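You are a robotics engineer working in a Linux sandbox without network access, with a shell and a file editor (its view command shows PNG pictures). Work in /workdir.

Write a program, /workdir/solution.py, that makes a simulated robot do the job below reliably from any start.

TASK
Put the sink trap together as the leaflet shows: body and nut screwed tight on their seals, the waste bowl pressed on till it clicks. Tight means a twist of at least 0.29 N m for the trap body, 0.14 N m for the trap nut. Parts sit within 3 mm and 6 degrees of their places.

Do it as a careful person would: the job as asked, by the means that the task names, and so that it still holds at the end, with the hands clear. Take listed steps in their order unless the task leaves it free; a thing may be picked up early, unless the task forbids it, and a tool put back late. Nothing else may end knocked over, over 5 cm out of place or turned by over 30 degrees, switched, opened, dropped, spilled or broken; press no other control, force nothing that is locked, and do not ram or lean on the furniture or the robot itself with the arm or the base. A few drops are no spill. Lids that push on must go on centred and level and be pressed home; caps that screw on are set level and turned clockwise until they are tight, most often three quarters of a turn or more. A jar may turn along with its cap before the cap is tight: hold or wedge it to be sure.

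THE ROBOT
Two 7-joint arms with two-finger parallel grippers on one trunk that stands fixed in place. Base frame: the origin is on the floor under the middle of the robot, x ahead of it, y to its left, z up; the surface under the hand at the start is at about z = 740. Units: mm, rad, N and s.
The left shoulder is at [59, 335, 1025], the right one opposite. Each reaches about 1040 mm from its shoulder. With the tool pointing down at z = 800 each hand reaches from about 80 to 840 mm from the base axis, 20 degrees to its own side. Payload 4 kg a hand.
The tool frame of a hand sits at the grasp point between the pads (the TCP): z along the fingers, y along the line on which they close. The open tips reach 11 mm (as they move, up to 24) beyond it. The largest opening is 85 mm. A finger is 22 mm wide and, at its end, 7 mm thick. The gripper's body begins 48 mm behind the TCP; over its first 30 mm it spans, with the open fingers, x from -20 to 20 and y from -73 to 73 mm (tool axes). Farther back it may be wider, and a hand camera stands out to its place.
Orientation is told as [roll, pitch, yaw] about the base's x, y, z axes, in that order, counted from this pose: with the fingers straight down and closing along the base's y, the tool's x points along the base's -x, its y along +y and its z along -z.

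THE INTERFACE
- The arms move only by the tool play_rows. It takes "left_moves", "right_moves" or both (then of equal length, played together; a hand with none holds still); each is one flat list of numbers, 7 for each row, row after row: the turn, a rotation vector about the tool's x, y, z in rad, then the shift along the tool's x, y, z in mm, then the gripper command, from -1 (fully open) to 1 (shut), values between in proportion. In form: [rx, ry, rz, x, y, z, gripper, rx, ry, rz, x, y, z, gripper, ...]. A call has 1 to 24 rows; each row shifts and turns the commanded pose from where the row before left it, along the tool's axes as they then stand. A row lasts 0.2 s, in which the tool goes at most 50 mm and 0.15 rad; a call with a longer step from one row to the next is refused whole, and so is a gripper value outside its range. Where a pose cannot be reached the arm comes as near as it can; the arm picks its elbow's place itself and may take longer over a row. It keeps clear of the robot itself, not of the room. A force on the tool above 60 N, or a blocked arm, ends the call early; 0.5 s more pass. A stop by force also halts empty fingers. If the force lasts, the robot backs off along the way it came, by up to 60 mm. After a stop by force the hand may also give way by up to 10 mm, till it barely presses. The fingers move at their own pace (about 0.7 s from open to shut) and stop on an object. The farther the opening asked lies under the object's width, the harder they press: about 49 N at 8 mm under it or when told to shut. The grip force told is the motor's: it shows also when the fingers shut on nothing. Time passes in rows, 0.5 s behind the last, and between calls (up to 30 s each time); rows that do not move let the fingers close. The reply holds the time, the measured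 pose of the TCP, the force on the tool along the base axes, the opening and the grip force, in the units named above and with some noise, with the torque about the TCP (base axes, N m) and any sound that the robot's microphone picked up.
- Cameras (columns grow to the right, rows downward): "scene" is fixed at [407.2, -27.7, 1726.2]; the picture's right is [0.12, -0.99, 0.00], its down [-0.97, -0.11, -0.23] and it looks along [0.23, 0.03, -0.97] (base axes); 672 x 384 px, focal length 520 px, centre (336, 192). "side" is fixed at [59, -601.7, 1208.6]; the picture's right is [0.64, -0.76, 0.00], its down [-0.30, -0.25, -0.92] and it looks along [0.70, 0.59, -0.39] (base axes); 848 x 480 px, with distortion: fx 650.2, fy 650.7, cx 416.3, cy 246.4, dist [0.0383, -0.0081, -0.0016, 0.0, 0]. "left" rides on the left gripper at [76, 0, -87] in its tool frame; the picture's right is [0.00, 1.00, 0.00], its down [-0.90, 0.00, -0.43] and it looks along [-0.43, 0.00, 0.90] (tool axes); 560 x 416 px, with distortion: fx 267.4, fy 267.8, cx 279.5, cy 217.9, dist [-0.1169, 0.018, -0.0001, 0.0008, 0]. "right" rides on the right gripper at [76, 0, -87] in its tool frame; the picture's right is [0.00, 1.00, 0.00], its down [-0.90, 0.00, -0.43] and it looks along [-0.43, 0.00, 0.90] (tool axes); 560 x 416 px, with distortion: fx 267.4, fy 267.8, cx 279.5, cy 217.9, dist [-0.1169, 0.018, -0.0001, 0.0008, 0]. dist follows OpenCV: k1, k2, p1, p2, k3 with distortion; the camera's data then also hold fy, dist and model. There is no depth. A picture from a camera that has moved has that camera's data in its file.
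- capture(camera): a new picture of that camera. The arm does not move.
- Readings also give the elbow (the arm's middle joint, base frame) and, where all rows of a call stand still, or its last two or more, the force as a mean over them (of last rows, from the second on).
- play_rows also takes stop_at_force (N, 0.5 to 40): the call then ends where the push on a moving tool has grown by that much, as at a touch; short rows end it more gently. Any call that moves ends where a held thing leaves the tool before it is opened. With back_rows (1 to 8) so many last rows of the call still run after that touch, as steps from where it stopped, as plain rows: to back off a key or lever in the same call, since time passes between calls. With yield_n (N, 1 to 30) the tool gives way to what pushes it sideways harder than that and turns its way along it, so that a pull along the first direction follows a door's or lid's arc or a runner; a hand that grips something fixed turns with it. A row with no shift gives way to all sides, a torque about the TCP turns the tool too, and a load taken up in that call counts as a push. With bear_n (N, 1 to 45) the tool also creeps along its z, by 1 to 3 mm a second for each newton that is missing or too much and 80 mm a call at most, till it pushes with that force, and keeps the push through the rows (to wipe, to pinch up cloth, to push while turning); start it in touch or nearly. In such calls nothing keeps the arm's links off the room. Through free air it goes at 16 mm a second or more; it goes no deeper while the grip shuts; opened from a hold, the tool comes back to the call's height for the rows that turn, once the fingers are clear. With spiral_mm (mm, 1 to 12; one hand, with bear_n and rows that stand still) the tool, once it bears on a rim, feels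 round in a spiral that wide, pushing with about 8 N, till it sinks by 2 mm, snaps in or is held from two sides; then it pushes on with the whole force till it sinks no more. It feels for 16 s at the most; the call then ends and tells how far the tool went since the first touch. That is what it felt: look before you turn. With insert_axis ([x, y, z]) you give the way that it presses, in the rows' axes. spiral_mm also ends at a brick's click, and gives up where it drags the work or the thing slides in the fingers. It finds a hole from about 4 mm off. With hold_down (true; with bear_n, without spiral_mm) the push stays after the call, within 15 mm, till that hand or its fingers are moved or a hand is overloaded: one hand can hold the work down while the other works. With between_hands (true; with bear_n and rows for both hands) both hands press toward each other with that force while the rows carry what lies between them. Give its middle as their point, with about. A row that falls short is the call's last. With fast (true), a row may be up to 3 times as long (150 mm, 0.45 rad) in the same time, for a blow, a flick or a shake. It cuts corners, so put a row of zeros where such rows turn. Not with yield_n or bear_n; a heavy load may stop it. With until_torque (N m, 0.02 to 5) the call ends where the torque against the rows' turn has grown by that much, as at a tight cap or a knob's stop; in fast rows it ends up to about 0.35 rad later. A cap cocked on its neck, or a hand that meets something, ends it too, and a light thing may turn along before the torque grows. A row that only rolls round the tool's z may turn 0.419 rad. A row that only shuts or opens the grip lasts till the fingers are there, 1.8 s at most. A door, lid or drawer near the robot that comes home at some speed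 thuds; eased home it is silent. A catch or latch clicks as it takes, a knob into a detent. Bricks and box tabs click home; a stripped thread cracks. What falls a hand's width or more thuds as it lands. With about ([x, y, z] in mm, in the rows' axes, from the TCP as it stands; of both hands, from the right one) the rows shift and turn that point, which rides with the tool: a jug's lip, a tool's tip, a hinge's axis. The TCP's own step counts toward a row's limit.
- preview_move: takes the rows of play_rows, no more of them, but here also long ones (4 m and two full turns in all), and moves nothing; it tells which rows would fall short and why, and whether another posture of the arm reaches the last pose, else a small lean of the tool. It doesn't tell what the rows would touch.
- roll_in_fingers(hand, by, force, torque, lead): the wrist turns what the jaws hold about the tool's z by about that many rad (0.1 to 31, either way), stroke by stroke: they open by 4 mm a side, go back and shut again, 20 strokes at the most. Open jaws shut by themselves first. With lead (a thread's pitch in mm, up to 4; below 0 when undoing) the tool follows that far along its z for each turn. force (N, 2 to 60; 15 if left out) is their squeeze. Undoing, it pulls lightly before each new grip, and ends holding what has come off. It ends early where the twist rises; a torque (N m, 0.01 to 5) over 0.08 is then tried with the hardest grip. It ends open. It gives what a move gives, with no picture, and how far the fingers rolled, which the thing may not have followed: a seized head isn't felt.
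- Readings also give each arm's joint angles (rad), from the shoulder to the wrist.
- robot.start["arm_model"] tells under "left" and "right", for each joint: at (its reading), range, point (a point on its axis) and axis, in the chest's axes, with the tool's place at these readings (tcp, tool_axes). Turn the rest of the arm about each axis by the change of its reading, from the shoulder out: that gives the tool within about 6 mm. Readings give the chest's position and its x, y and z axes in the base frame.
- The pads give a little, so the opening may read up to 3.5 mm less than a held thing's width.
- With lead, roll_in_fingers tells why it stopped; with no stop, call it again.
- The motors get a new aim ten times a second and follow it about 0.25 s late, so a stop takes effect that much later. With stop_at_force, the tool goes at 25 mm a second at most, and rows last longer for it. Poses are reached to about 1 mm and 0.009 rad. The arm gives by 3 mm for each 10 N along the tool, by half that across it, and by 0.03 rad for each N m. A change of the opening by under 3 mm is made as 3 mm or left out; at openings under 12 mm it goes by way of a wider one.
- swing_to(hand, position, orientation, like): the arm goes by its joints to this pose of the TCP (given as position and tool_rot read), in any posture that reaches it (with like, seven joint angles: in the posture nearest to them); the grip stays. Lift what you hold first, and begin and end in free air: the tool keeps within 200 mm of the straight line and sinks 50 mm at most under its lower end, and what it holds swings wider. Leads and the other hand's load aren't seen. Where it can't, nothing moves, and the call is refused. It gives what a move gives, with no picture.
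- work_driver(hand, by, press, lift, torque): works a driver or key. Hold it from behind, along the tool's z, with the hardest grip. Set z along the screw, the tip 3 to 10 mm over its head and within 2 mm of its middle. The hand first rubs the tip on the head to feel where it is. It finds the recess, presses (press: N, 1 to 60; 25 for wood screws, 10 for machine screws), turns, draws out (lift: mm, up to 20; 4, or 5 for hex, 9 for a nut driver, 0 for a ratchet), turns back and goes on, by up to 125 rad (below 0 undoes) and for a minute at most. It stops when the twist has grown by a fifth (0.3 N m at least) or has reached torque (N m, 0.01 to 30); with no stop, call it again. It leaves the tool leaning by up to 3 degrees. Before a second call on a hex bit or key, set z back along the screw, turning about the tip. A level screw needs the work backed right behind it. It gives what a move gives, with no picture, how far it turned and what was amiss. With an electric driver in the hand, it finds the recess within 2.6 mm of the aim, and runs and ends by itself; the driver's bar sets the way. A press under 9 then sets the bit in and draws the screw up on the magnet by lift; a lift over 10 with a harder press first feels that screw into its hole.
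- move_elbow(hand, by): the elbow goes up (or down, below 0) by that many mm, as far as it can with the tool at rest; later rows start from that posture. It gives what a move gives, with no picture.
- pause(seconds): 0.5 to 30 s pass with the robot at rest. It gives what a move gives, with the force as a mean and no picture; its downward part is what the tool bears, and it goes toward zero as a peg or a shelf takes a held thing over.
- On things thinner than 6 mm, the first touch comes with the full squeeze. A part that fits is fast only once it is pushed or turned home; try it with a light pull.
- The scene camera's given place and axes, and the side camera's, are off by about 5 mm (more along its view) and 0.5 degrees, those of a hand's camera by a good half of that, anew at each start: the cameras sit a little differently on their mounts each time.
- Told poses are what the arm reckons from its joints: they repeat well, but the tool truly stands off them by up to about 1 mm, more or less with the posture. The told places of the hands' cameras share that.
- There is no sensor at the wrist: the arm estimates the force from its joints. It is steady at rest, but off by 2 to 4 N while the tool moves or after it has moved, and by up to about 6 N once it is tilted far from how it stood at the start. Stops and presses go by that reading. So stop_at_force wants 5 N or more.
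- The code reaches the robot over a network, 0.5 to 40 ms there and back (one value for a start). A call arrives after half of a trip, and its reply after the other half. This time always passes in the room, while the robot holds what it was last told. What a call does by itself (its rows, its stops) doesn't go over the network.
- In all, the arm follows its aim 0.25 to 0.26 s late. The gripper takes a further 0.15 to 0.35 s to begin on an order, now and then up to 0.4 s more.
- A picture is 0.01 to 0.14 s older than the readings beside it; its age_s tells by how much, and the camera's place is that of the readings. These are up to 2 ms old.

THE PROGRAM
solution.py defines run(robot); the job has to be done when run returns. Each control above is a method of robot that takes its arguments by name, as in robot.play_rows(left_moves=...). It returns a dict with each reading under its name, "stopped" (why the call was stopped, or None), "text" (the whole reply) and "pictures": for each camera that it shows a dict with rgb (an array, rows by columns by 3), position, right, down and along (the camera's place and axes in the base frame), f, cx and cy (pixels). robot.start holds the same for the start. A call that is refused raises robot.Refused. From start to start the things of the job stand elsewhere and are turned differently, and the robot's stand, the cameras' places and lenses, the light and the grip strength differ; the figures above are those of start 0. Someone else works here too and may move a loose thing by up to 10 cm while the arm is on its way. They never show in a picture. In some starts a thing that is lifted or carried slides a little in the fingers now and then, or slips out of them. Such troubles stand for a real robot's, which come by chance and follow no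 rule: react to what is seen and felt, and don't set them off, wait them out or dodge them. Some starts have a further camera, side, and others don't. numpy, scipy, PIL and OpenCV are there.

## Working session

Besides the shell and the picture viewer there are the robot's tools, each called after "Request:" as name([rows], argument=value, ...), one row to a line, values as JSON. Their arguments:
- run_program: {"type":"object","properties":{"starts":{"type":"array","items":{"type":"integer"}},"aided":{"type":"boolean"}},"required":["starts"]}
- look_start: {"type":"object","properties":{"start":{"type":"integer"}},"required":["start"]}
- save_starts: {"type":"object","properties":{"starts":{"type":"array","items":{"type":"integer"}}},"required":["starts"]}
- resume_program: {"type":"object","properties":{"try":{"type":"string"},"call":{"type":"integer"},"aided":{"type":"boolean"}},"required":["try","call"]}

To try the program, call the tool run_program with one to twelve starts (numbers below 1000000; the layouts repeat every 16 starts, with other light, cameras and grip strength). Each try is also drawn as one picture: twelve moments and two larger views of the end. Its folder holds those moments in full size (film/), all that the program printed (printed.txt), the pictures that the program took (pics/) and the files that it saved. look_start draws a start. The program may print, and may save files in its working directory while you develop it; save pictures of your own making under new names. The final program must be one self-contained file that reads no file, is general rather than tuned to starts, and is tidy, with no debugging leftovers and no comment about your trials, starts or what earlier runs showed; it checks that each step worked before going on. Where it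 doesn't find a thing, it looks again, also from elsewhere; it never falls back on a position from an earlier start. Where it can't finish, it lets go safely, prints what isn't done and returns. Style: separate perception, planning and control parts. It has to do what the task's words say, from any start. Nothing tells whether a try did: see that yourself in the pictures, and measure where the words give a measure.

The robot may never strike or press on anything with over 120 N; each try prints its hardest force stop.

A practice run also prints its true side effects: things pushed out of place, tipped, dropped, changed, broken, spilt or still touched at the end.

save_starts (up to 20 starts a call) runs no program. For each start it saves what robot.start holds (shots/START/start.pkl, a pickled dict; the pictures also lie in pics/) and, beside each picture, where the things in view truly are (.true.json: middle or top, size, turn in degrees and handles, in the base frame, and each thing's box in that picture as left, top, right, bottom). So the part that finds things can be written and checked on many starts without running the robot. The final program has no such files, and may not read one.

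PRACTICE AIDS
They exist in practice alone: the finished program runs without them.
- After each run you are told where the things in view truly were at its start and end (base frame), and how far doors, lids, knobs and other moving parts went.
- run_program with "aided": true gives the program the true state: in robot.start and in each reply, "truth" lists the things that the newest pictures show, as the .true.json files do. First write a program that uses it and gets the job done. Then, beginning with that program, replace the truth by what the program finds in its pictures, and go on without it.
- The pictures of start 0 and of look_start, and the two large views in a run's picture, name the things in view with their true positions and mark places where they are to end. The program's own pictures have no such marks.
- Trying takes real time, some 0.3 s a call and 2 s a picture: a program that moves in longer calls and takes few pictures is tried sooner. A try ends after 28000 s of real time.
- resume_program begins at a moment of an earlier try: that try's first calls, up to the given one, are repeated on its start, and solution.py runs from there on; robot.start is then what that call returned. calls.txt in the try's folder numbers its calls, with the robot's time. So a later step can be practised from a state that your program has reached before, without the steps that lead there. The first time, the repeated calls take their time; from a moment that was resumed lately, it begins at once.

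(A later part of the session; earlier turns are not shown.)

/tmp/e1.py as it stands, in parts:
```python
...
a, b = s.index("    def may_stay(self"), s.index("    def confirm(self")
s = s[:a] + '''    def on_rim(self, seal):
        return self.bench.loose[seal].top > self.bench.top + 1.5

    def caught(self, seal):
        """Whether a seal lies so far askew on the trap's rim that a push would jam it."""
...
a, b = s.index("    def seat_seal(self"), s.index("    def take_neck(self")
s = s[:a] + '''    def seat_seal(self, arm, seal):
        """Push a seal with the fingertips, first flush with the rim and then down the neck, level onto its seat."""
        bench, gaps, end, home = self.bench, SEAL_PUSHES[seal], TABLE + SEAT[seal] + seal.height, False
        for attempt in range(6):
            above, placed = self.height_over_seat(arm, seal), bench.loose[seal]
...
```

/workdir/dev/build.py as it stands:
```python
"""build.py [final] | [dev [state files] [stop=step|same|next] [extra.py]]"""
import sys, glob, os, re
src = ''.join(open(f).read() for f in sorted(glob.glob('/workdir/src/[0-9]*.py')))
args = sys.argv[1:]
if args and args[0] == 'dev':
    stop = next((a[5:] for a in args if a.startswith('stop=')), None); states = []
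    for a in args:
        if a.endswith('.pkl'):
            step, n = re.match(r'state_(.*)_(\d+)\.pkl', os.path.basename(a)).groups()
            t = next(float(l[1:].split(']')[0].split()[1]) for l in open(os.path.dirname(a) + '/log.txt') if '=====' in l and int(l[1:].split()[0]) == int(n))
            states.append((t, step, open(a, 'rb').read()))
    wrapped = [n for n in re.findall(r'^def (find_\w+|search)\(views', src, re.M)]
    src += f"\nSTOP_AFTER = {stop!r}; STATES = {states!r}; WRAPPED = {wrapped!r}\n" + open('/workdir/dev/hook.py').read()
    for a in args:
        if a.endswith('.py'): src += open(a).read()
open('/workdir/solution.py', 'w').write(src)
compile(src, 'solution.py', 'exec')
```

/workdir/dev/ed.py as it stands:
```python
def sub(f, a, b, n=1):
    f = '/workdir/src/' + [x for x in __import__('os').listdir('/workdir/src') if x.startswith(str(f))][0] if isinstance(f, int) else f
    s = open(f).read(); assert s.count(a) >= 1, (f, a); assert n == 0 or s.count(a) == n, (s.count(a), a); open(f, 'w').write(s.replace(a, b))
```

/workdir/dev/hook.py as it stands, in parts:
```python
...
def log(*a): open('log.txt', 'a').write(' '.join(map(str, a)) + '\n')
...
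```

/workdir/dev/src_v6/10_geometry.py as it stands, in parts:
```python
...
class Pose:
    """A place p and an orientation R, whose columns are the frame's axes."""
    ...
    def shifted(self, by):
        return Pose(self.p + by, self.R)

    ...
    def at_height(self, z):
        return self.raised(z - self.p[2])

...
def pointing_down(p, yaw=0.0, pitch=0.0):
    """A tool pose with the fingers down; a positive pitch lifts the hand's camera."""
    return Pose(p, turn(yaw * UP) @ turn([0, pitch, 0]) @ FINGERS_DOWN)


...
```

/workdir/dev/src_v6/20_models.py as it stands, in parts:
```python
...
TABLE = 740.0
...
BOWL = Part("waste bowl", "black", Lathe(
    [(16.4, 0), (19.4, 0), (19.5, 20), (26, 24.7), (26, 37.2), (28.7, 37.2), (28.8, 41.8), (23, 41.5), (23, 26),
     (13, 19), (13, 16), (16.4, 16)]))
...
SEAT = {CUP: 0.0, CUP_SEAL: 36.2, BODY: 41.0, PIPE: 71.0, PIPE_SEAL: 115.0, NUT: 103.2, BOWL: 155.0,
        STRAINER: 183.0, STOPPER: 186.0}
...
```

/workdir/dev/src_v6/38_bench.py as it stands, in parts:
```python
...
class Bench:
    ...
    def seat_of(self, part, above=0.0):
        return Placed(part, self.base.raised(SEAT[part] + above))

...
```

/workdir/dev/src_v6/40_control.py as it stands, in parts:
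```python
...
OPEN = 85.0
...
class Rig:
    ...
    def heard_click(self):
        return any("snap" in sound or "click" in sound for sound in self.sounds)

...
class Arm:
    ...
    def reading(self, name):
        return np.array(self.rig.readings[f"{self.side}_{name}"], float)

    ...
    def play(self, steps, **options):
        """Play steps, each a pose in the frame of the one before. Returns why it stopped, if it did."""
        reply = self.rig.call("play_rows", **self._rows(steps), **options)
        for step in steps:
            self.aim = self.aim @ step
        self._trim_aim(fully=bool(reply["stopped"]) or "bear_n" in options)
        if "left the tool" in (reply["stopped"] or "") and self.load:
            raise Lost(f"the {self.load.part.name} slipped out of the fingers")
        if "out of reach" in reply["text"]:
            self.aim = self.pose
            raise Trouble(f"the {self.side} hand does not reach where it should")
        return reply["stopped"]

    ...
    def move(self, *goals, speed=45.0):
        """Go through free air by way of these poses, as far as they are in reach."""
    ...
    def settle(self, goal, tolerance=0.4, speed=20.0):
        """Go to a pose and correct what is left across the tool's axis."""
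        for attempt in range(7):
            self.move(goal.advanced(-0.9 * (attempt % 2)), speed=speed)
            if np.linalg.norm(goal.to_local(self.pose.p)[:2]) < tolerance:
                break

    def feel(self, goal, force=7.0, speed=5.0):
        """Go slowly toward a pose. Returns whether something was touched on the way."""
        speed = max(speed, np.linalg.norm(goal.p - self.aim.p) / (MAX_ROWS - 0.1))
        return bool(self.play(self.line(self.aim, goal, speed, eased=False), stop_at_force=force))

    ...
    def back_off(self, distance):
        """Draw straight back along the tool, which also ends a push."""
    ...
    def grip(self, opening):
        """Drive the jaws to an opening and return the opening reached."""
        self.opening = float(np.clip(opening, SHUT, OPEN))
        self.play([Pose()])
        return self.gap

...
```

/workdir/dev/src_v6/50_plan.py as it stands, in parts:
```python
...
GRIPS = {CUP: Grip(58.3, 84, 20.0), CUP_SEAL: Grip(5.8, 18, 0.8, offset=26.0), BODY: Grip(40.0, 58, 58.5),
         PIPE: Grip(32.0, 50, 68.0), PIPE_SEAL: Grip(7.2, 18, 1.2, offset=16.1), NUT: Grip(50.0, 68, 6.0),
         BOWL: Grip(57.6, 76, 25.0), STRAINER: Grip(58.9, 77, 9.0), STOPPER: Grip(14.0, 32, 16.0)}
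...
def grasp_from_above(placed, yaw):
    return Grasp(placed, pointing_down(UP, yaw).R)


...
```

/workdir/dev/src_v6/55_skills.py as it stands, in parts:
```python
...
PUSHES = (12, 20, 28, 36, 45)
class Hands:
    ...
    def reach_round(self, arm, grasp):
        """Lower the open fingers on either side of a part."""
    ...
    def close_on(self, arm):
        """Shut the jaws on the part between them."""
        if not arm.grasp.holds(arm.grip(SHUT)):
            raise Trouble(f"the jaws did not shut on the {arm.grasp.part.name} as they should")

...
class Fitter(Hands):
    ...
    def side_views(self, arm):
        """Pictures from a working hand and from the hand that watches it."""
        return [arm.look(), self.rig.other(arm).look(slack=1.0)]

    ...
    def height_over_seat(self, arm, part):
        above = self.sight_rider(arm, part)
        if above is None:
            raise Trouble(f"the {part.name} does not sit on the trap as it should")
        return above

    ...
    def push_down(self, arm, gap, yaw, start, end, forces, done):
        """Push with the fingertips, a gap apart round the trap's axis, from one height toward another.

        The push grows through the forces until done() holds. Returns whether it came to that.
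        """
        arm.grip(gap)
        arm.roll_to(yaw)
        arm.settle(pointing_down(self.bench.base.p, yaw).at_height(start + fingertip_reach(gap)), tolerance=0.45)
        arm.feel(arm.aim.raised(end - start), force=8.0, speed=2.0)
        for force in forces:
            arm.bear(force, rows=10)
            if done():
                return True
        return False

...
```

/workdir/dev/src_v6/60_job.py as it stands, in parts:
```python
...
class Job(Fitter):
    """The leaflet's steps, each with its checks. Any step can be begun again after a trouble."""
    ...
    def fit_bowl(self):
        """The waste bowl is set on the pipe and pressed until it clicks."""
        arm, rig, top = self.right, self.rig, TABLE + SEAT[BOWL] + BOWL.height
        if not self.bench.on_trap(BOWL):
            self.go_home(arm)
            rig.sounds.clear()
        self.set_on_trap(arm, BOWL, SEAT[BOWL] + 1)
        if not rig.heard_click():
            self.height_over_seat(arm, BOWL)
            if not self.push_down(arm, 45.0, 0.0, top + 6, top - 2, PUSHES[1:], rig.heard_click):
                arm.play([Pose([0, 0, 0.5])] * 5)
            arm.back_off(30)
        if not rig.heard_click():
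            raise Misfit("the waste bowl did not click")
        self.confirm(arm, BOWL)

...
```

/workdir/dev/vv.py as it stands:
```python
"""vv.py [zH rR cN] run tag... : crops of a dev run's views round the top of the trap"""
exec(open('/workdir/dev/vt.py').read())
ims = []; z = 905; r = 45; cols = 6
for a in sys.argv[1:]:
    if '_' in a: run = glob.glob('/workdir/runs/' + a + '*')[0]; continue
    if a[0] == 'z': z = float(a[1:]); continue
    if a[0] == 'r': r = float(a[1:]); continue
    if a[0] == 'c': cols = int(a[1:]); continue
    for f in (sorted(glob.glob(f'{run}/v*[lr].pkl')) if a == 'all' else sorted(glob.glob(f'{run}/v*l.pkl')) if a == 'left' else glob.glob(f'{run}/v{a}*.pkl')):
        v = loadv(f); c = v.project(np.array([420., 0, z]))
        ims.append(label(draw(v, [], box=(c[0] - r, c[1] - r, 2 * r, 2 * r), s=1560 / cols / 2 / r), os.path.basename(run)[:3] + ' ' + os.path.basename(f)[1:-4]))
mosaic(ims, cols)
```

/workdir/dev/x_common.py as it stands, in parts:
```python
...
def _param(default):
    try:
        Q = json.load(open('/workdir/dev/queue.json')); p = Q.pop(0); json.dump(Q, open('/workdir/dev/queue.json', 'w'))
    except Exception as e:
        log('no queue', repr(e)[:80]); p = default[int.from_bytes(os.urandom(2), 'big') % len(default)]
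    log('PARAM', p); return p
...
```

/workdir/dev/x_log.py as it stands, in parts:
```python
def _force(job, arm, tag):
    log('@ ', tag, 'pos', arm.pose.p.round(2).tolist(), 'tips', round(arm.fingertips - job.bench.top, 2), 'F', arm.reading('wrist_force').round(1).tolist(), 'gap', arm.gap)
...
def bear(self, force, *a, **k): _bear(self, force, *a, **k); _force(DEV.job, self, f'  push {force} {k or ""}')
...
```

```bash
cd /workdir; r=$(ls runs | tail -1); cut -c1-260 runs/$r/log.txt; cut -c1-300 runs/$r/moves.txt; ls runs/$r
```

```text
start t: 741.8
left_position: [419.1, 114.9, 860.8]
left_tool_rot: [-0.014, 1.426, 1.558]
left_wrist_force: [-0.3, -0.3, 0.7]
left_wrist_torque: [0.19, 0.0, 0.33]
left_finger_gap: 85.1
left_grip_force: 0.0
left_joint angles: [-0.887, 1.436, -0.927, 2.042, -0.649, 0.606, 2.566]
left_elbow: [317.2, 658.0, 1086.0]
right_position: [420.5, 2.0, 960.5]
right_tool_rot: [0.0, -0.002, 0.0]
right_wrist_force: [0.1, -0.4, 1.7]
right_wrist_torque: [-0.17, -0.17, -0.16]
right_finger_gap: 45.6
right_grip_force: 0.1
right_joint angles: [0.302, 0.613, -0.745, 1.461, 0.428, 1.234, 2.042]
right_elbow: [290.0, -266.1, 1371.1]
right joints allow a turn about the tool's z of: [6.283, -1.571]
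chest position: [-0.1, 0.2, 1024.8]
chest axes: [[1.0, 0.0, 0.0], [0.0, 1.0, 0.0], [0.0, 0.0, 1.0]]
stopped in row 4 (right hand): the force on the tool changed by as much as was asked; the commanded pose now lies on the row's line, as far along as the tool got
@    push 20 {'rows': 10} pos [421.2, 1.6, 960.6] tips 26.73 F [-0.6, -4.2, 25.0] gap 36.5
   ! [403  746.0] play r n10 {'bear_n': 28} [422.0, 1.4, 949.3] [-0.002, -0.007, -0.003] F[0.2, 1.0, -1.0] T-0.12 g44.0 stopped in row 5 (right hand): the held thing left the tool; the commanded pose is now the measured one 
@    push 28 {'rows': 10} pos [422.0, 1.4, 949.3] tips 16.42 F [0.2, 1.0, -1.0] gap 44.0
@    push 36 {'rows': 10} pos [423.9, 7.1, 910.1] tips -22.38 F [-2.2, -1.0, 29.6] gap 46.4
@    push 45 {'rows': 10} pos [425.8, 11.0, 902.4] tips -29.82 F [-2.9, 1.2, 42.7] gap 47.7
real 35 cpu 1 pics 4
  T trap cup [424.0, 15.0, 768.0] [740.0, 796.0] tilt 2
  T cup seal [425.0, 14.0, 779.0] [776.0, 783.0] tilt 2
  T trap body [425.0, 0.0, 819.0] [780.0, 857.0] tilt 2
  T dip pipe [426.0, 14.0, 862.0] [812.0, 913.0] tilt 1
  T trap nut [426.0, 13.0, 855.0] [843.0, 867.0] tilt 2
  T waste bowl [425.0, 38.0, 948.0] [922.0, 974.0] tilt 10
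  T waste strainer [682.0, -200.0, 752.0] [744.0, 761.0] tilt 0
  T waste stopper [597.0, -304.0, 760.0] [744.0, 776.0] tilt 0
[402  744.5] play r n10 {'bear_n': 20} [421.2, 1.6, 960.6] [-0.009, -0.009, -0.002] F[-0.6, -4.2, 25.0] T-0.1 g36.5   j[0.311, 0.614, -0.74, 1.457, 0.435, 1.239, 2.037]
[403  746.0] play r n10 {'bear_n': 28} [422.0, 1.4, 949.3] [-0.002, -0.007, -0.003] F[0.2, 1.0, -1.0] T-0.12 g44.0 stopped in row 5 (right hand): the held thing left the tool; the commanded pose is now the measured one  j[0.305, 0.623, -0.737, 1.482, 0.442, 1.203, 2.03]
[404  748.5] play r n10 {'bear_n': 36} [423.9, 7.1, 910.1] [0.047, -0.016, 0.0] F[-2.2, -1.0, 29.6] T-0.06 g46.4   j[0.286, 0.66, -0.73, 1.571, 0.469, 1.047, 2.011]
[405  751.1] play r n10 {'bear_n': 45} [425.8, 11.0, 902.4] [0.08, -0.025, 0.0] F[-2.9, 1.2, 42.7] T-0.02 g47.7   j[0.272, 0.665, -0.735, 1.599, 0.476, 0.988, 2.009]
[408  752.8] play r n5  [421.9, 0.8, 918.8] [-0.002, -0.007, -0.003] F[1.0, 0.4, -2.4] T-0.1 g45.1   j[0.311, 0.656, -0.721, 1.534, 0.471, 1.124, 2.005]
[409  753.9] play r n3  [425.7, 9.1, 932.2] [0.077, -0.03, -0.003] F[-0.1, -0.2, -0.6] T-0.21 g45.1   j[0.26, 0.621, -0.754, 1.562, 0.447, 1.059, 2.028]
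calls.txt
film
film.png
log.txt
moves.txt
pics
printed.txt
solution.py
v406r.pkl
v407l.pkl
v410r.pkl
v411l.pkl
```

```bash
cd /workdir && grep -h -A4 "rider waste bowl.* above [12]" runs/079*/log.txt | grep push | cut -c1-140; grep -n "class Gripper" -B22 -A40 src/20_models.py; cat > dev/x_bowl.py <<'EOF'

def _run(robot):
    P = _param([dict(mode='grip')])
    job = Job(robot); arm = job.right; b = job.bench; rig = job.rig
    above = job.height_over_seat(arm, BOWL); top = TABLE + SEAT[BOWL] + BOWL.height
    if P['mode'] == 'grip':
        job.reach_round(arm, grasp_from_above(b.seat_of(BOWL, above), 0.0)); job.close_on(arm)
        _force(job, arm, 'gripped'); log('grip force', arm.reading('grip_force'))
    else:
        arm.grip(P.get('gap', OPEN)); arm.settle(pointing_down(b.base.p).at_height(top + 20))
        arm.feel(arm.aim.at_height(top - 55), force=6.0, speed=3.0); _force(job, arm, 'touched')
    job.side_views(arm)
    for f in PUSHES[1:]:
        arm.bear(f, rows=10); log('click', rig.heard_click())
    job.side_views(arm)
    arm.back_off(3); _force(job, arm, 'eased'); arm.grip(OPEN); arm.move(arm.aim.at_height(top + 36))
    job.height_over_seat(arm, BOWL)
EOF
python3 dev/build.py dev runs/080_start122/state_fit_bowl_394.pkl dev/x_common.py dev/x_log.py dev/x_bowl.py; echo '[{"mode":"grip"},{"mode":"palm"}]' > dev/queue.json
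```

```text
@    push 20 {'rows': 10} pos [422.2, 0.9, 960.4] tips 27.4 F [-0.8, -4.1, 19.8] gap 43.2
@    push 28 {'rows': 10} pos [422.0, 1.1, 959.5] tips 26.5 F [-1.5, -5.6, 27.1] gap 43.2
@    push 20 {'rows': 10} pos [420.7, 2.2, 958.7] tips 26.13 F [-1.5, -1.7, 20.0] gap 46.0
@    push 20 {'rows': 10} pos [423.3, 0.5, 959.6] tips 27.03 F [-2.9, -3.9, 19.8] gap 46.0
@    push 28 {'rows': 10} pos [423.2, 0.3, 959.0] tips 26.04 F [-2.0, -3.7, 27.6] gap 43.5
@    push 20 {'rows': 10} pos [421.7, -1.6, 960.1] tips 27.16 F [-1.9, -1.0, 19.8] gap 43.6
@    push 28 {'rows': 10} pos [421.6, -1.3, 958.9] tips 25.96 F [-2.2, -3.4, 26.7] gap 43.6
@    push 20 {'rows': 10} pos [420.9, -0.3, 959.0] tips 26.07 F [-2.8, -1.8, 19.9] gap 43.7
215-        return Placed(self.part, frame.inverse() @ self.pose)
216-
217-    def carried_by(self, frame):
218-        return Placed(self.part, frame @ self.pose)
219-
220-
221-def rest_poses(part, floor, tumbled=False):
222-    """A part over the origin: standing on a floor, and if tumbled also lying or leaning every way."""
223-    turns = [np.eye(3)]
224-    if tumbled and part in SEALS:
225-        turns += [turn(tilt * level(k * np.pi / 8)) for tilt in (0.65, 1.0, 1.3, 1.56) for k in range(16)]
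226-    elif tumbled:
227-        turns += [turn([0, np.pi, 0])]
228-        turns += [turn(k * np.pi / 12 * UP) @ turn([0, SIDE_TILT[part], 0]) @ turn(np.pi / 2 * UP) for k in range(24)]
229-    return [Placed(part, Pose(R=R)).resting_on(floor * UP) for R in turns]
230-
231-
232-def fingertip_reach(gap):
233-    """How far the fingertips stand beyond the grasp point at this opening."""
234-    return np.sqrt(57.5 ** 2 - (37 - (85 - gap) / 2) ** 2) - 33.0
235-
236-
237:class Gripper(namedtuple("Gripper", "pose gap")):
238-    """A hand at a pose, as boxes in its tool frame."""
239-
240-    def boxes(self, with_camera=True):
241-        inner, tip = self.gap / 2, fingertip_reach(self.gap)
242-        finger = [((-11, inner, tip - 38), (11, inner + 7.5, tip)),
243-                  ((-14, inner, tip - 62), (14, inner + 16, tip - 22)),
244-                  ((-18, inner, tip - 66), (18, inner + 32, tip - 38)),
245-                  ((-18, min(inner, 22) - 8, -92), (18, 75, min(tip - 52, -38)))]
246-        boxes = finger + [((x0, -y1, z0), (x1, -y0, z1)) for (x0, y0, z0), (x1, y1, z1) in finger]
247-        boxes += [((-22, -40, -105), (22, 40, -52)), ((-58, -40, -330), (40, 40, -82))]
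248-        if with_camera:
249-            boxes += [((35, -20, -125), (100, 20, -75))]
250-        return np.array(boxes, float)
251-
252-    @property
253-    def skin(self):
254-        shares = np.array(np.meshgrid(*[np.linspace(0, 1, 4)] * 3)).reshape(3, -1).T
255-        return self.pose.to_world(np.concatenate([low + shares * (high - low) for low, high in self.boxes()]))
256-
257-    def hides(self, points, eye, margin=1.0):
258-        points, eye = self.pose.to_local(points), self.pose.to_local(eye)
259-        boxes = self.boxes(with_camera=np.linalg.norm(eye - [76, 0, -87]) > 20)
260-        rays = (eye - points)[:, None] + 1e-9
261-        a = (boxes[:, 0] - margin - points[:, None]) / rays
262-        b = (boxes[:, 1] + margin - points[:, None]) / rays
263-        enter, leave = np.minimum(a, b).max(axis=2), np.maximum(a, b).min(axis=2)
264-        return ((enter < leave) & (leave > 0) & (enter < 1)).any(axis=1)
265-
266-    def clearance(self, points):
267-        """The distance from the hand to the nearest of the points."""
268-        points, boxes = self.pose.to_local(points)[:, None], self.boxes()
269-        outside = np.maximum(np.maximum(boxes[:, 0] - points, points - boxes[:, 1]), 0)
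270-        return float(np.sqrt(np.sum(outside ** 2, axis=2).min(initial=1e9)))
```

Request:
resume_program(try="080_start122", call=394, aided=true)

```text
start 122: the program ran to its end; ended at 759 s after 21 calls; force stops 0; side effects: none; picture: runs/083_start122/film.png
truly, at the start (base frame, mm): trap cup middle [583.0, 48.0, 767.0], turned 84.0 degrees; cup seal middle [600.0, 189.0, 754.0], turned -98.0 degrees; dip pipe middle [697.0, 161.0, 794.0], turned -98.0 degrees; pipe seal middle [614.0, 284.0, 755.0], turned -98.0 degrees; waste strainer middle [682.0, -200.0, 752.0], turned -84.0 degrees; waste stopper middle [597.0, -304.0, 760.0], turned -84.0 degrees; trap body middle [703.0, 255.0, 781.0], turned -98.0 degrees; trap nut middle [587.0, -208.0, 755.0], turned -84.0 degrees; waste bowl middle [693.0, -291.0, 765.0], turned -84.0 degrees; parts tray middle [655.0, 229.0, 746.0], turned -98.0 degrees; parts tray middle [640.0, -251.0, 746.0], turned -84.0 degrees
truly, at the end (base frame, mm): trap cup middle [419.0, 2.0, 767.0], turned 89.0 degrees; cup seal middle [420.0, 2.0, 779.0], turned -95.0 degrees; dip pipe middle [419.0, 3.0, 861.0], turned -105.0 degrees; waste strainer middle [682.0, -200.0, 752.0], turned -84.0 degrees; waste stopper middle [597.0, -304.0, 760.0], turned -84.0 degrees; trap body middle [417.0, -11.0, 818.0], turned -96.0 degrees; trap nut middle [419.0, 2.0, 854.0], turned -113.0 degrees; waste bowl middle [419.0, 3.0, 916.0], turned -78.0 degrees; parts tray middle [655.0, 229.0, 746.0], turned -98.0 degrees; parts tray middle [640.0, -251.0, 746.0], turned -84.0 degrees; parts tray middle [460.0, 335.0, 506.0], turned -90.0 degrees
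```

Request:
resume_program(try="080_start122", call=394, aided=true)

```text
start 122: the program ran to its end; ended at 761 s after 21 calls; force stops 0; side effects: trap bowl is still touched; picture: runs/084_start122/film.png
truly, at the start (base frame, mm): trap cup middle [583.0, 48.0, 767.0], turned 84.0 degrees; cup seal middle [600.0, 189.0, 754.0], turned -98.0 degrees; dip pipe middle [697.0, 161.0, 794.0], turned -98.0 degrees; pipe seal middle [614.0, 284.0, 755.0], turned -98.0 degrees; waste strainer middle [682.0, -200.0, 752.0], turned -84.0 degrees; waste stopper middle [597.0, -304.0, 760.0], turned -84.0 degrees; trap body middle [703.0, 255.0, 781.0], turned -98.0 degrees; trap nut middle [587.0, -208.0, 755.0], turned -84.0 degrees; waste bowl middle [693.0, -291.0, 765.0], turned -84.0 degrees; parts tray middle [655.0, 229.0, 746.0], turned -98.0 degrees; parts tray middle [640.0, -251.0, 746.0], turned -84.0 degrees
truly, at the end (base frame, mm): trap cup middle [424.0, 5.0, 857.0], turned 88.0 degrees; cup seal middle [425.0, 4.0, 869.0], turned -96.0 degrees; dip pipe middle [423.0, 4.0, 951.0], turned -106.0 degrees; waste strainer middle [682.0, -200.0, 752.0], turned -84.0 degrees; waste stopper middle [597.0, -304.0, 760.0], turned -84.0 degrees; trap body middle [422.0, -9.0, 908.0], turned -97.0 degrees; trap nut middle [423.0, 4.0, 944.0], turned -114.0 degrees; waste bowl middle [423.0, 4.0, 1006.0], turned -79.0 degrees; parts tray middle [655.0, 229.0, 746.0], turned -98.0 degrees; parts tray middle [640.0, -251.0, 746.0], turned -84.0 degrees; parts tray middle [460.0, 335.0, 506.0], turned -90.0 degrees
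    a = _sr(self, arm, part, askew); b = self.bench
  File "solution.py", line 1757, in sight_rider
    self.follow_trap(trap)
    ~~~~~~~~~~~~~~~~^^^^^^
  File "solution.py", line 1715, in follow_trap
    raise Displaced("the trap is not where it was")
<run_path>.Displaced: the trap is not where it was
```

```bash
cd /workdir; for r in $(ls runs | tail -2); do echo == $r; grep -v "^  T" runs/$r/log.txt | cut -c1-220; done
```

```text
== 083_start122
PARAM {'mode': 'grip'}
[396  735.3]   and_rider 395r,396l 1.1s: trap 0.53 [420.5   1.9 739.8] tilt0.0 sp-96 err[-0.5  0.9 -0.2] tt0 || bowl 0.63 [420.7   2.2 896.2] tilt0.2 err[-0.4  0.2  0.1] tt0
@  rider waste bowl [0.1, 0.27, 6.26] tilt 0.2 to -148 above 1.3 true [421.0, 2.0, 917.0] 0
@  gripped pos [420.7, 1.9, 940.6] tips 9.95 F [1.1, 0.2, 2.5] gap 56.3
grip force 41.8
@    push 20 {'rows': 10} pos [421.2, 2.3, 940.3] tips 9.65 F [-1.7, -3.8, 20.2] gap 56.3
click False
@    push 28 {'rows': 10} pos [422.0, 3.4, 939.8] tips 9.15 F [-1.5, -3.9, 28.0] gap 56.3
click False
   ! [405  750.1] play r n10 {'bear_n': 36} [421.4, 3.0, 910.4] [0.002, -0.005, 0.0] F[0.3, -2.1, 13.7] T-0.13 g55.7  heard: snap
@    push 36 {'rows': 10} pos [421.4, 3.0, 910.4] tips -20.38 F [0.3, -2.1, 13.7] gap 55.7
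click True
@    push 45 {'rows': 10} pos [422.4, 3.3, 908.2] tips -22.34 F [-2.2, -7.4, 45.2] gap 56.8
click True
@  eased pos [421.9, 2.8, 909.7] tips -20.84 F [1.0, 0.1, -0.1] gap 56.8
[415  758.6]   and_rider 414r,415l 0.9s: trap 0.54 [418.8   3.2 739.8] tilt0.0 sp-96 err[-0.2  1.2 -0.2] tt0 || bowl 0.62 [419.1   3.4 894.6] tilt0.2 err[ 0.   0.5 -0.5] tt0
@  rider waste bowl [0.21, 0.3, 4.68] tilt 0.2 to 128 above -0.3 true [419.0, 3.0, 916.0] 0
real 54 cpu 3 pics 8
== 084_start122
PARAM {'mode': 'palm'}
[396  735.3]   and_rider 395r,396l 1.1s: trap 0.53 [420.5   2.  739.8] tilt0.0 sp-96 err[-0.5  1.  -0.2] tt0 || bowl 0.62 [420.7   2.3 896.2] tilt0.2 err[-0.4  0.2  0.1] tt0
@  rider waste bowl [0.11, 0.27, 6.28] tilt 0.2 to -143 above 1.4 true [421.0, 2.0, 917.0] 0
@  touched pos [421.0, 2.2, 888.5] tips -33.31 F [-0.3, 0.4, 2.5] gap 85.1
@    push 20 {'rows': 10} pos [421.2, 3.4, 884.9] tips -36.91 F [-1.7, -2.8, 19.2] gap 87.2
click False
@    push 28 {'rows': 10} pos [421.1, 3.7, 884.6] tips -37.21 F [-1.8, -3.6, 27.8] gap 87.2
click False
   ! [405  752.5] play r n10 {'bear_n': 36} [421.3, 3.7, 883.6] [0.007, -0.009, -0.007] F[-3.6, -4.8, 35.8] T0.02 g87.7  heard: snap
@    push 36 {'rows': 10} pos [421.3, 3.7, 883.6] tips -38.21 F [-3.6, -4.8, 35.8] gap 87.7
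click True
@    push 45 {'rows': 10} pos [421.7, 4.2, 883.6] tips -38.21 F [-5.2, -6.9, 45.0] gap 87.7
click True
@  eased pos [421.8, 3.7, 885.2] tips -36.61 F [0.4, 0.5, -2.6] gap 86.1
[415  760.5]   and_rider 414r,415l 0.9s: trap 0.11 [421.1   7.6 740. ] tilt0.0 sp-97 err[ -2.9   2.6 -90. ] tt1 || bowl 0.00 [421.5   7.7 912.5] tilt0.4 err[ -1.6   3.6 -72.6] tt1
[415  760.5] >>>     a = _sr(self, arm, part, askew); b = self.bench
  File "solution.py", line 1757, in sight_rider
    self.follow_trap(trap)
    ~~~~~~~~~~~~~~~~^^^^^^
  File "solution.py", line 1715, in follow_trap
    raise Displaced("the trap is not where it was")
<run_path>.Displaced: the trap is not where it was

real 49 cpu 3 pics 8
```

```bash
cd /workdir && cat > dev/x_bowl.py <<'EOF'

def _run(robot):
    P = _param([dict(gap=62, off=[0, 0])])
    job = Job(robot); arm = job.right; b = job.bench; rig = job.rig
    above = job.height_over_seat(arm, BOWL); top = TABLE + SEAT[BOWL] + BOWL.height
    b.base = b.base.shifted([*P['off'], 0])
    def done(): log('click', rig.heard_click()); return False
    job.push_down(arm, P['gap'], 0.0, top + 6, top - 60, PUSHES[1:], done)
    arm.play([Pose([0, 0, 0.5])] * 5); _force(job, arm, 'extra')
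    job.side_views(arm)
    arm.back_off(1); _force(job, arm, 'eased'); arm.grip(OPEN); _force(job, arm, 'opened'); arm.move(arm.aim.at_height(top + 36))
    job.height_over_seat(arm, BOWL)
EOF
python3 dev/build.py dev runs/080_start122/state_fit_bowl_394.pkl dev/x_common.py dev/x_log.py dev/x_bowl.py; echo '[{"gap":62,"off":[0,0]},{"gap":62,"off":[2,1.5]},{"gap":66,"off":[-2,-1.5]}]' > dev/queue.json
```

```text
(no output)
```

Request:
resume_program(try="080_start122", call=394, aided=true)

```text
start 122: the program ran to its end; ended at 760 s after 17 calls; force stops 0; side effects: none; picture: runs/085_start122/film.png
truly, at the start (base frame, mm): trap cup middle [583.0, 48.0, 767.0], turned 84.0 degrees; cup seal middle [600.0, 189.0, 754.0], turned -98.0 degrees; dip pipe middle [697.0, 161.0, 794.0], turned -98.0 degrees; pipe seal middle [614.0, 284.0, 755.0], turned -98.0 degrees; waste strainer middle [682.0, -200.0, 752.0], turned -84.0 degrees; waste stopper middle [597.0, -304.0, 760.0], turned -84.0 degrees; trap body middle [703.0, 255.0, 781.0], turned -98.0 degrees; trap nut middle [587.0, -208.0, 755.0], turned -84.0 degrees; waste bowl middle [693.0, -291.0, 765.0], turned -84.0 degrees; parts tray middle [655.0, 229.0, 746.0], turned -98.0 degrees; parts tray middle [640.0, -251.0, 746.0], turned -84.0 degrees
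truly, at the end (base frame, mm): trap cup middle [422.0, 3.0, 767.0], turned 88.0 degrees; cup seal middle [423.0, 2.0, 779.0], turned -95.0 degrees; dip pipe middle [422.0, 4.0, 861.0], turned -106.0 degrees; waste strainer middle [682.0, -200.0, 752.0], turned -84.0 degrees; waste stopper middle [597.0, -304.0, 760.0], turned -84.0 degrees; trap body middle [420.0, -10.0, 818.0], turned -96.0 degrees; trap nut middle [422.0, 3.0, 854.0], turned -114.0 degrees; waste bowl middle [422.0, 4.0, 916.0], turned -77.0 degrees; parts tray middle [655.0, 229.0, 746.0], turned -98.0 degrees; parts tray middle [640.0, -251.0, 746.0], turned -84.0 degrees; parts tray middle [460.0, 335.0, 506.0], turned -90.0 degrees
```

Request:
resume_program(try="080_start122", call=394, aided=true)

```text
start 122: the program ran to its end; ended at 760 s after 17 calls; force stops 0; side effects: none; picture: runs/086_start122/film.png
truly, at the start (base frame, mm): trap cup middle [583.0, 48.0, 767.0], turned 84.0 degrees; cup seal middle [600.0, 189.0, 754.0], turned -98.0 degrees; dip pipe middle [697.0, 161.0, 794.0], turned -98.0 degrees; pipe seal middle [614.0, 284.0, 755.0], turned -98.0 degrees; waste strainer middle [682.0, -200.0, 752.0], turned -84.0 degrees; waste stopper middle [597.0, -304.0, 760.0], turned -84.0 degrees; trap body middle [703.0, 255.0, 781.0], turned -98.0 degrees; trap nut middle [587.0, -208.0, 755.0], turned -84.0 degrees; waste bowl middle [693.0, -291.0, 765.0], turned -84.0 degrees; parts tray middle [655.0, 229.0, 746.0], turned -98.0 degrees; parts tray middle [640.0, -251.0, 746.0], turned -84.0 degrees
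truly, at the end (base frame, mm): trap cup middle [422.0, 4.0, 767.0], turned 89.0 degrees; cup seal middle [423.0, 4.0, 779.0], turned -95.0 degrees; dip pipe middle [422.0, 5.0, 861.0], turned -105.0 degrees; waste strainer middle [682.0, -200.0, 752.0], turned -84.0 degrees; waste stopper middle [597.0, -304.0, 760.0], turned -84.0 degrees; trap body middle [421.0, -9.0, 818.0], turned -96.0 degrees; trap nut middle [422.0, 4.0, 854.0], turned -113.0 degrees; waste bowl middle [422.0, 5.0, 916.0], turned -76.0 degrees; parts tray middle [655.0, 229.0, 746.0], turned -98.0 degrees; parts tray middle [640.0, -251.0, 746.0], turned -84.0 degrees; parts tray middle [460.0, 335.0, 506.0], turned -90.0 degrees
```

Request:
resume_program(try="080_start122", call=394, aided=true)

```text
start 122: the program ran to its end; ended at 763 s after 20 calls; force stops 0; side effects: none; picture: runs/087_start122/film.png
truly, at the start (base frame, mm): trap cup middle [583.0, 48.0, 767.0], turned 84.0 degrees; cup seal middle [600.0, 189.0, 754.0], turned -98.0 degrees; dip pipe middle [697.0, 161.0, 794.0], turned -98.0 degrees; pipe seal middle [614.0, 284.0, 755.0], turned -98.0 degrees; waste strainer middle [682.0, -200.0, 752.0], turned -84.0 degrees; waste stopper middle [597.0, -304.0, 760.0], turned -84.0 degrees; trap body middle [703.0, 255.0, 781.0], turned -98.0 degrees; trap nut middle [587.0, -208.0, 755.0], turned -84.0 degrees; waste bowl middle [693.0, -291.0, 765.0], turned -84.0 degrees; parts tray middle [655.0, 229.0, 746.0], turned -98.0 degrees; parts tray middle [640.0, -251.0, 746.0], turned -84.0 degrees
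truly, at the end (base frame, mm): trap cup middle [421.0, 2.0, 767.0], turned 89.0 degrees; cup seal middle [422.0, 1.0, 779.0], turned -95.0 degrees; dip pipe middle [422.0, 3.0, 861.0], turned -106.0 degrees; waste strainer middle [682.0, -200.0, 752.0], turned -84.0 degrees; waste stopper middle [597.0, -304.0, 760.0], turned -84.0 degrees; trap body middle [420.0, -11.0, 818.0], turned -96.0 degrees; trap nut middle [421.0, 2.0, 854.0], turned -113.0 degrees; waste bowl middle [422.0, 3.0, 916.0], turned -79.0 degrees; parts tray middle [655.0, 229.0, 746.0], turned -98.0 degrees; parts tray middle [640.0, -251.0, 746.0], turned -84.0 degrees; parts tray middle [460.0, 335.0, 506.0], turned -90.0 degrees
```

```bash
cd /workdir; for r in $(ls runs | tail -3); do echo == $r; grep -v "^  T" runs/$r/log.txt | cut -c1-200; grep stop_at runs/$r/moves.txt | cut -c1-170; done; python3 dev/vv.py z915 r110 085_ left
```

```text
== 085_start122
PARAM {'gap': 62, 'off': [0, 0]}
[396  735.3]   and_rider 395r,396l 1.1s: trap 0.53 [420.5   2.  739.8] tilt0.0 sp-96 err[-0.5  1.  -0.2] tt0 || bowl 0.62 [420.7   2.3 896.2] tilt0.2 err[-0.4  0.2  0.1] tt0
@  rider waste bowl [0.11, 0.27, 6.28] tilt 0.2 to -143 above 1.4 true [421.0, 2.0, 917.0] 0
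@    push 20 {'rows': 10} pos [421.1, 1.9, 902.2] tips -26.55 F [-0.1, -3.1, 18.9] gap 64.3
click False
@    push 28 {'rows': 10} pos [421.3, 2.2, 901.5] tips -27.25 F [-2.2, -3.3, 26.5] gap 64.3
click False
   ! [402  751.8] play r n10 {'bear_n': 36} [422.0, 3.1, 900.8] [-0.01, -0.011, -0.007] F[-3.1, -4.4, 36.6] T-0.13 g64.8  heard: snap
@    push 36 {'rows': 10} pos [422.0, 3.1, 900.8] tips -27.82 F [-3.1, -4.4, 36.6] gap 64.8
click True
@    push 45 {'rows': 10} pos [422.7, 3.6, 897.5] tips -29.77 F [-3.3, -5.9, 44.1] gap 69.6
click True
@  extra pos [422.8, 3.9, 897.4] tips -29.87 F [-4.3, -7.3, 50.1] gap 69.6
@  eased pos [422.9, 3.9, 897.5] tips -29.77 F [0.4, -0.7, 20.0] gap 69.6
@  opened pos [422.6, 3.5, 897.5] tips -24.4 F [0.4, 0.4, 0.4] gap 84.8
[411  760.0]   and_rider 410r,411l 0.9s: trap 0.53 [421.6   3.9 739.8] tilt0.0 sp-96 err[-0.4  0.9 -0.2] tt0 || bowl 0.61 [421.9   4.2 894.7] tilt0.1 err[-0.1  0.2 -0.4] tt0
@  rider waste bowl [0.25, 0.31, 4.79] tilt 0.1 to 153 above -0.1 true [422.0, 4.0, 916.0] 0
real 48 cpu 3 pics 6
[399  744.2] play r n24 {'stop_at_force': 8.0} [420.8, 2.1, 903.9] [0.0, 0.003, -0.007] F[-0.6, -1.5, 2.3] T-0.08 g62.7 stopped in row 24 (right hand): the force on the t
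== 086_start122
PARAM {'gap': 62, 'off': [2, 1.5]}
[396  735.3]   and_rider 395r,396l 1.0s: trap 0.53 [420.5   2.  739.8] tilt0.0 sp-96 err[-0.5  1.  -0.2] tt0 || bowl 0.62 [420.7   2.3 896.2] tilt0.2 err[-0.4  0.2  0.1] tt0
@  rider waste bowl [0.11, 0.27, 6.28] tilt 0.2 to -143 above 1.4 true [421.0, 2.0, 917.0] 0
@    push 20 {'rows': 10} pos [424.5, 4.8, 901.8] tips -26.82 F [0.4, -1.4, 20.1] gap 64.8
click False
@    push 28 {'rows': 10} pos [425.1, 4.9, 900.8] tips -27.52 F [-0.3, -3.4, 28.3] gap 65.9
click False
   ! [402  751.6] play r n10 {'bear_n': 36} [425.4, 5.0, 899.2] [0.005, -0.014, -0.007] F[-1.4, -5.3, 36.1] T0.08 g67.2  heard: snap
@    push 36 {'rows': 10} pos [425.4, 5.0, 899.2] tips -28.76 F [-1.4, -5.3, 36.1] gap 67.2
click True
@    push 45 {'rows': 10} pos [425.7, 5.7, 898.5] tips -29.09 F [-3.4, -6.7, 44.7] gap 68.5
click True
@  extra pos [425.9, 5.9, 898.2] tips -29.31 F [-4.2, -6.8, 48.3] gap 68.8
@  eased pos [425.8, 5.7, 898.2] tips -29.31 F [0.3, -0.2, 20.8] gap 68.8
@  opened pos [425.7, 5.4, 898.3] tips -23.51 F [-0.5, -0.3, 0.1] gap 85.1
[411  759.8]   and_rider 410r,411l 1.0s: trap 0.54 [422.    5.2 739.9] tilt0.0 sp-95 err[ 0.   1.2 -0.1] tt0 || bowl 0.60 [422.2   5.8 895. ] tilt0.3 err[ 0.1  0.7 -0.1] tt0
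@  rider waste bowl [0.13, 0.54, 5.08] tilt 0.3 to -145 above 0.1 true [422.0, 5.0, 916.0] 0
real 51 cpu 3 pics 6
[399  744.0] play r n24 {'stop_at_force': 8.0} [422.9, 3.1, 906.1] [0.0, 0.003, -0.005] F[-0.4, 0.7, 2.8] T-0.17 g62.4 stopped in row 23 (right hand): the force on the to
== 087_start122
PARAM {'gap': 66, 'off': [-2, -1.5]}
[396  735.3]   and_rider 395r,396l 1.1s: trap 0.53 [420.5   2.  739.8] tilt0.0 sp-96 err[-0.5  1.  -0.2] tt0 || bowl 0.62 [420.7   2.3 896.2] tilt0.2 err[-0.4  0.2  0.1] tt0
@  rider waste bowl [0.11, 0.27, 6.28] tilt 0.2 to -143 above 1.4 true [421.0, 2.0, 917.0] 0
@    push 20 {'rows': 10} pos [419.7, 2.9, 899.6] tips -28.28 F [-1.5, -0.7, 19.2] gap 67.5
click False
@    push 28 {'rows': 10} pos [419.9, 2.6, 899.0] tips -28.59 F [-2.4, -2.6, 27.2] gap 68.5
click False
   ! [405  754.3] play r n10 {'bear_n': 36} [420.0, 2.7, 897.4] [0.007, -0.016, 0.0] F[-3.1, -2.6, 35.3] T-0.07 g68.8  heard: snap
@    push 36 {'rows': 10} pos [420.0, 2.7, 897.4] tips -30.11 F [-3.1, -2.6, 35.3] gap 68.8
click True
@    push 45 {'rows': 10} pos [420.3, 3.1, 897.2] tips -30.22 F [-3.0, -4.4, 44.1] gap 69.1
click True
@  extra pos [420.5, 3.7, 897.3] tips -30.12 F [-3.8, -5.4, 49.6] gap 69.1
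@  eased pos [420.2, 2.9, 897.2] tips -30.22 F [0.7, 0.1, 20.6] gap 69.1
@  opened pos [420.1, 2.7, 897.3] tips -24.6 F [0.7, 0.0, 1.7] gap 84.8
[414  762.5]   and_rider 413r,414l 0.9s: trap 0.54 [421.2   3.1 739.8] tilt0.0 sp-96 err[ 0.2  1.1 -0.2] tt0 || bowl 0.61 [421.5   3.4 894.7] tilt0.2 err[-0.6  0.4 -0.4] tt0
@  rider waste bowl [0.24, 0.26, 4.85] tilt 0.2 to -168 above -0.1 true [422.0, 3.0, 916.0] 0
real 49 cpu 3 pics 6
[402  746.7] play r n24 {'stop_at_force': 8.0} [418.9, 0.8, 899.9] [0.003, -0.007, 0.0] F[0.0, 0.4, 2.3] T-0.09 g67.2 stopped in row 24 (right hand): the force on the too
```

```bash
cd /workdir && python3 - <<'EOF'
exec(open('/workdir/dev/ed.py').read())
sub(60, '''        """The waste bowl is set on the pipe and pressed until it clicks."""
''', '''        """The waste bowl is set on the pipe and pressed until it clicks.

        Its rim is taken deep between the fingers, where their links bear on it and cannot slip off.
        """
''')
sub(60, '''            if not self.push_down(arm, 45.0, 0.0, top + 6, top - 2, PUSHES[1:], rig.heard_click):
                arm.play([Pose([0, 0, 0.5])] * 5)
            arm.back_off(30)
''', '''            if not self.push_down(arm, GRIPS[BOWL].width + 4, 0.0, top + 6, top - 58, PUSHES[1:], rig.heard_click):
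                arm.play([Pose([0, 0, 0.5])] * 5)
            arm.back_off(3)
            arm.grip(OPEN)
            arm.move(arm.aim.at_height(top + 36), speed=15.0)
''')
sub(55, '''        """Push with the fingertips, a gap apart round the trap's axis, from one height toward another.
''', '''        """Push with the fingers a gap apart round the trap's axis, their tips going from one height toward another.
''')
EOF
ls runs/080_start116/pics | grep png | tr '\n' ' '; awk '{print $1, $2, $4}' runs/080_start116/calls.txt | sed -n '300,440p' | tr '\n' ';' | sed 's/play_rows/p/g; s/capture/c/g'
```

```text
000_left.png 000_right.png 000_scene.png 000_side.png 007_left.png 009_right.png 013_left.png 015_left.png 020_left.png 034_left.png 037_left.png 039_left.png 042_left.png 044_left.png 051_right.png 054_right.png 056_right.png 059_right.png 062_right.png 070_left.png 077_left.png 089_left.png 092_left.png 094_left.png 097_left.png 099_left.png 101_left.png 107_left.png 117_left.png 120_left.png 122_left.png 128_left.png 135_left.png 136_right.png 138_left.png 139_right.png 144_left.png 145_right.png 156_left.png 157_right.png 159_left.png 165_left.png 173_left.png 174_right.png 181_left.png 182_right.png 184_left.png 185_right.png 193_left.png 194_right.png 205_left.png 206_right.png 217_left.png 218_right.png 229_left.png 230_right.png 241_left.png 242_right.png 253_left.png 254_right.png 265_left.png 266_right.png 270_left.png 271_right.png 282_left.png 283_right.png 304_left.png 305_right.png 316_left.png 317_right.png 322_left.png 327_left.png 335_left.png 336_right.png 338_left.png 339_right.png 343_left.png 344_right.png 347_left.png 352_left.png 362_left.png 364_left.png 366_left.png 371_left.png 382_left.png 384_left.png 386_left.png 393_left.png 405_left.png 407_left.png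 409_left.png 415_left.png 425_left.png 427_left.png 429_left.png 435_left.png 443_left.png 444_right.png 452_left.png 453_right.png 457_left.png 458_right.png 470_left.png 471_right.png 483_left.png 484_right.png 493_right.png 498_right.png 505_right.png 506_left.png 510_right.png 511_left.png 516_right.png 517_left.png 549_right.png 550_left.png 554_right.png 559_right.png 568_right.png 569_left.png 571_right.png 572_left.png 576_right.png 577_left.png 586_right.png 587_left.png 590_right.png 595_right.png 604_right.png 605_left.png 610_right.png 611_left.png 613_right.png 614_left.png 616_right.png 617_left.png 623_right.png 624_left.png 626_right.png 631_right.png 640_right.png 641_left.png 643_right.png 644_left.png 650_right.png 651_left.png 300 509.6 p;301 511.1 p;302 511.1 c;303 511.2 c;304 512.8 p;305 517.1 p;306 517.2 c;307 517.6 preview_move;308 518.9 p;309 520.1 p;310 524.2 p;311 524.2 c;312 525.0 p;313 526.6 p;314 527.9 p;315 529.2 p;316 530.2 p;317 532.1 p;318 533.6 p;319 535.0 p;320 535.0 c;321 536.8 p;322 536.8 c;323 538.1 p;324 538.2 c;325 544.2 preview_move;326 546.0 p;327 550.1 p;328 554.2 p;329 554.3 c;330 555.1 p;331 556.6 p;332 558.1 p;333 559.3 p;334 560.4 p;335 561.4 p;336 563.1 p;337 564.8 p;338 569.0 p;339 569.0 c;340 570.8 p;341 570.8 c;342 572.1 p;343 572.2 c;344 578.4 preview_move;345 579.9 p;346 584.0 p;347 588.0 p;348 592.1 p;349 592.1 c;350 592.9 p;351 593.6 p;352 594.4 p;353 595.9 p;354 597.5 p;355 598.6 p;356 599.5 p;357 601.5 p;358 603.2 p;359 607.3 p;360 611.3 p;361 611.3 c;362 613.0 p;363 613.1 c;364 614.4 p;365 614.5 c;366 619.8 preview_move;367 621.5 p;368 622.7 p;369 627.0 p;370 627.0 c;371 627.8 p;372 628.5 p;373 630.1 p;374 631.4 p;375 632.5 p;376 633.5 p;377 635.4 p;378 637.1 p;379 638.5 p;380 638.5 c;381 640.3 p;382 640.3 c;383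 641.6 p;384 641.7 c;385 647.1 preview_move;386 648.6 p;387 653.0 p;388 657.3 p;389 657.3 c;390 658.1 p;391 658.9 p;392 660.4 p;393 661.7 p;394 663.3 p;395 666.7 p;396 670.0 p;397 670.0 c;398 670.1 c;399 672.3 p;400 673.0 p;401 673.7 p;402 674.5 p;403 675.2 p;404 675.9 p;405 676.7 p;406 676.7 c;407 676.7 c;408 679.2 p;409 680.4 p;410 681.7 p;411 681.7 c;412 681.8 c;413 683.8 p;414 685.5 p;415 686.8 p;416 687.5 p;417 689.4 p;418 691.9 p;419 693.1 p;420 694.0 p;421 695.3 p;422 696.3 p;423 696.3 c;424 696.3 c;425 698.5 p;426 700.1 p;427 701.3 p;428 703.6 p;429 706.1 p;430 708.7 p;431 711.2 p;432 712.3 p;433 713.1 p;434 714.3 p;435 715.6 p;436 715.6 c;437 715.7 c;438 718.5 p;439 721.9 swing_to;440 725.4 p;
```

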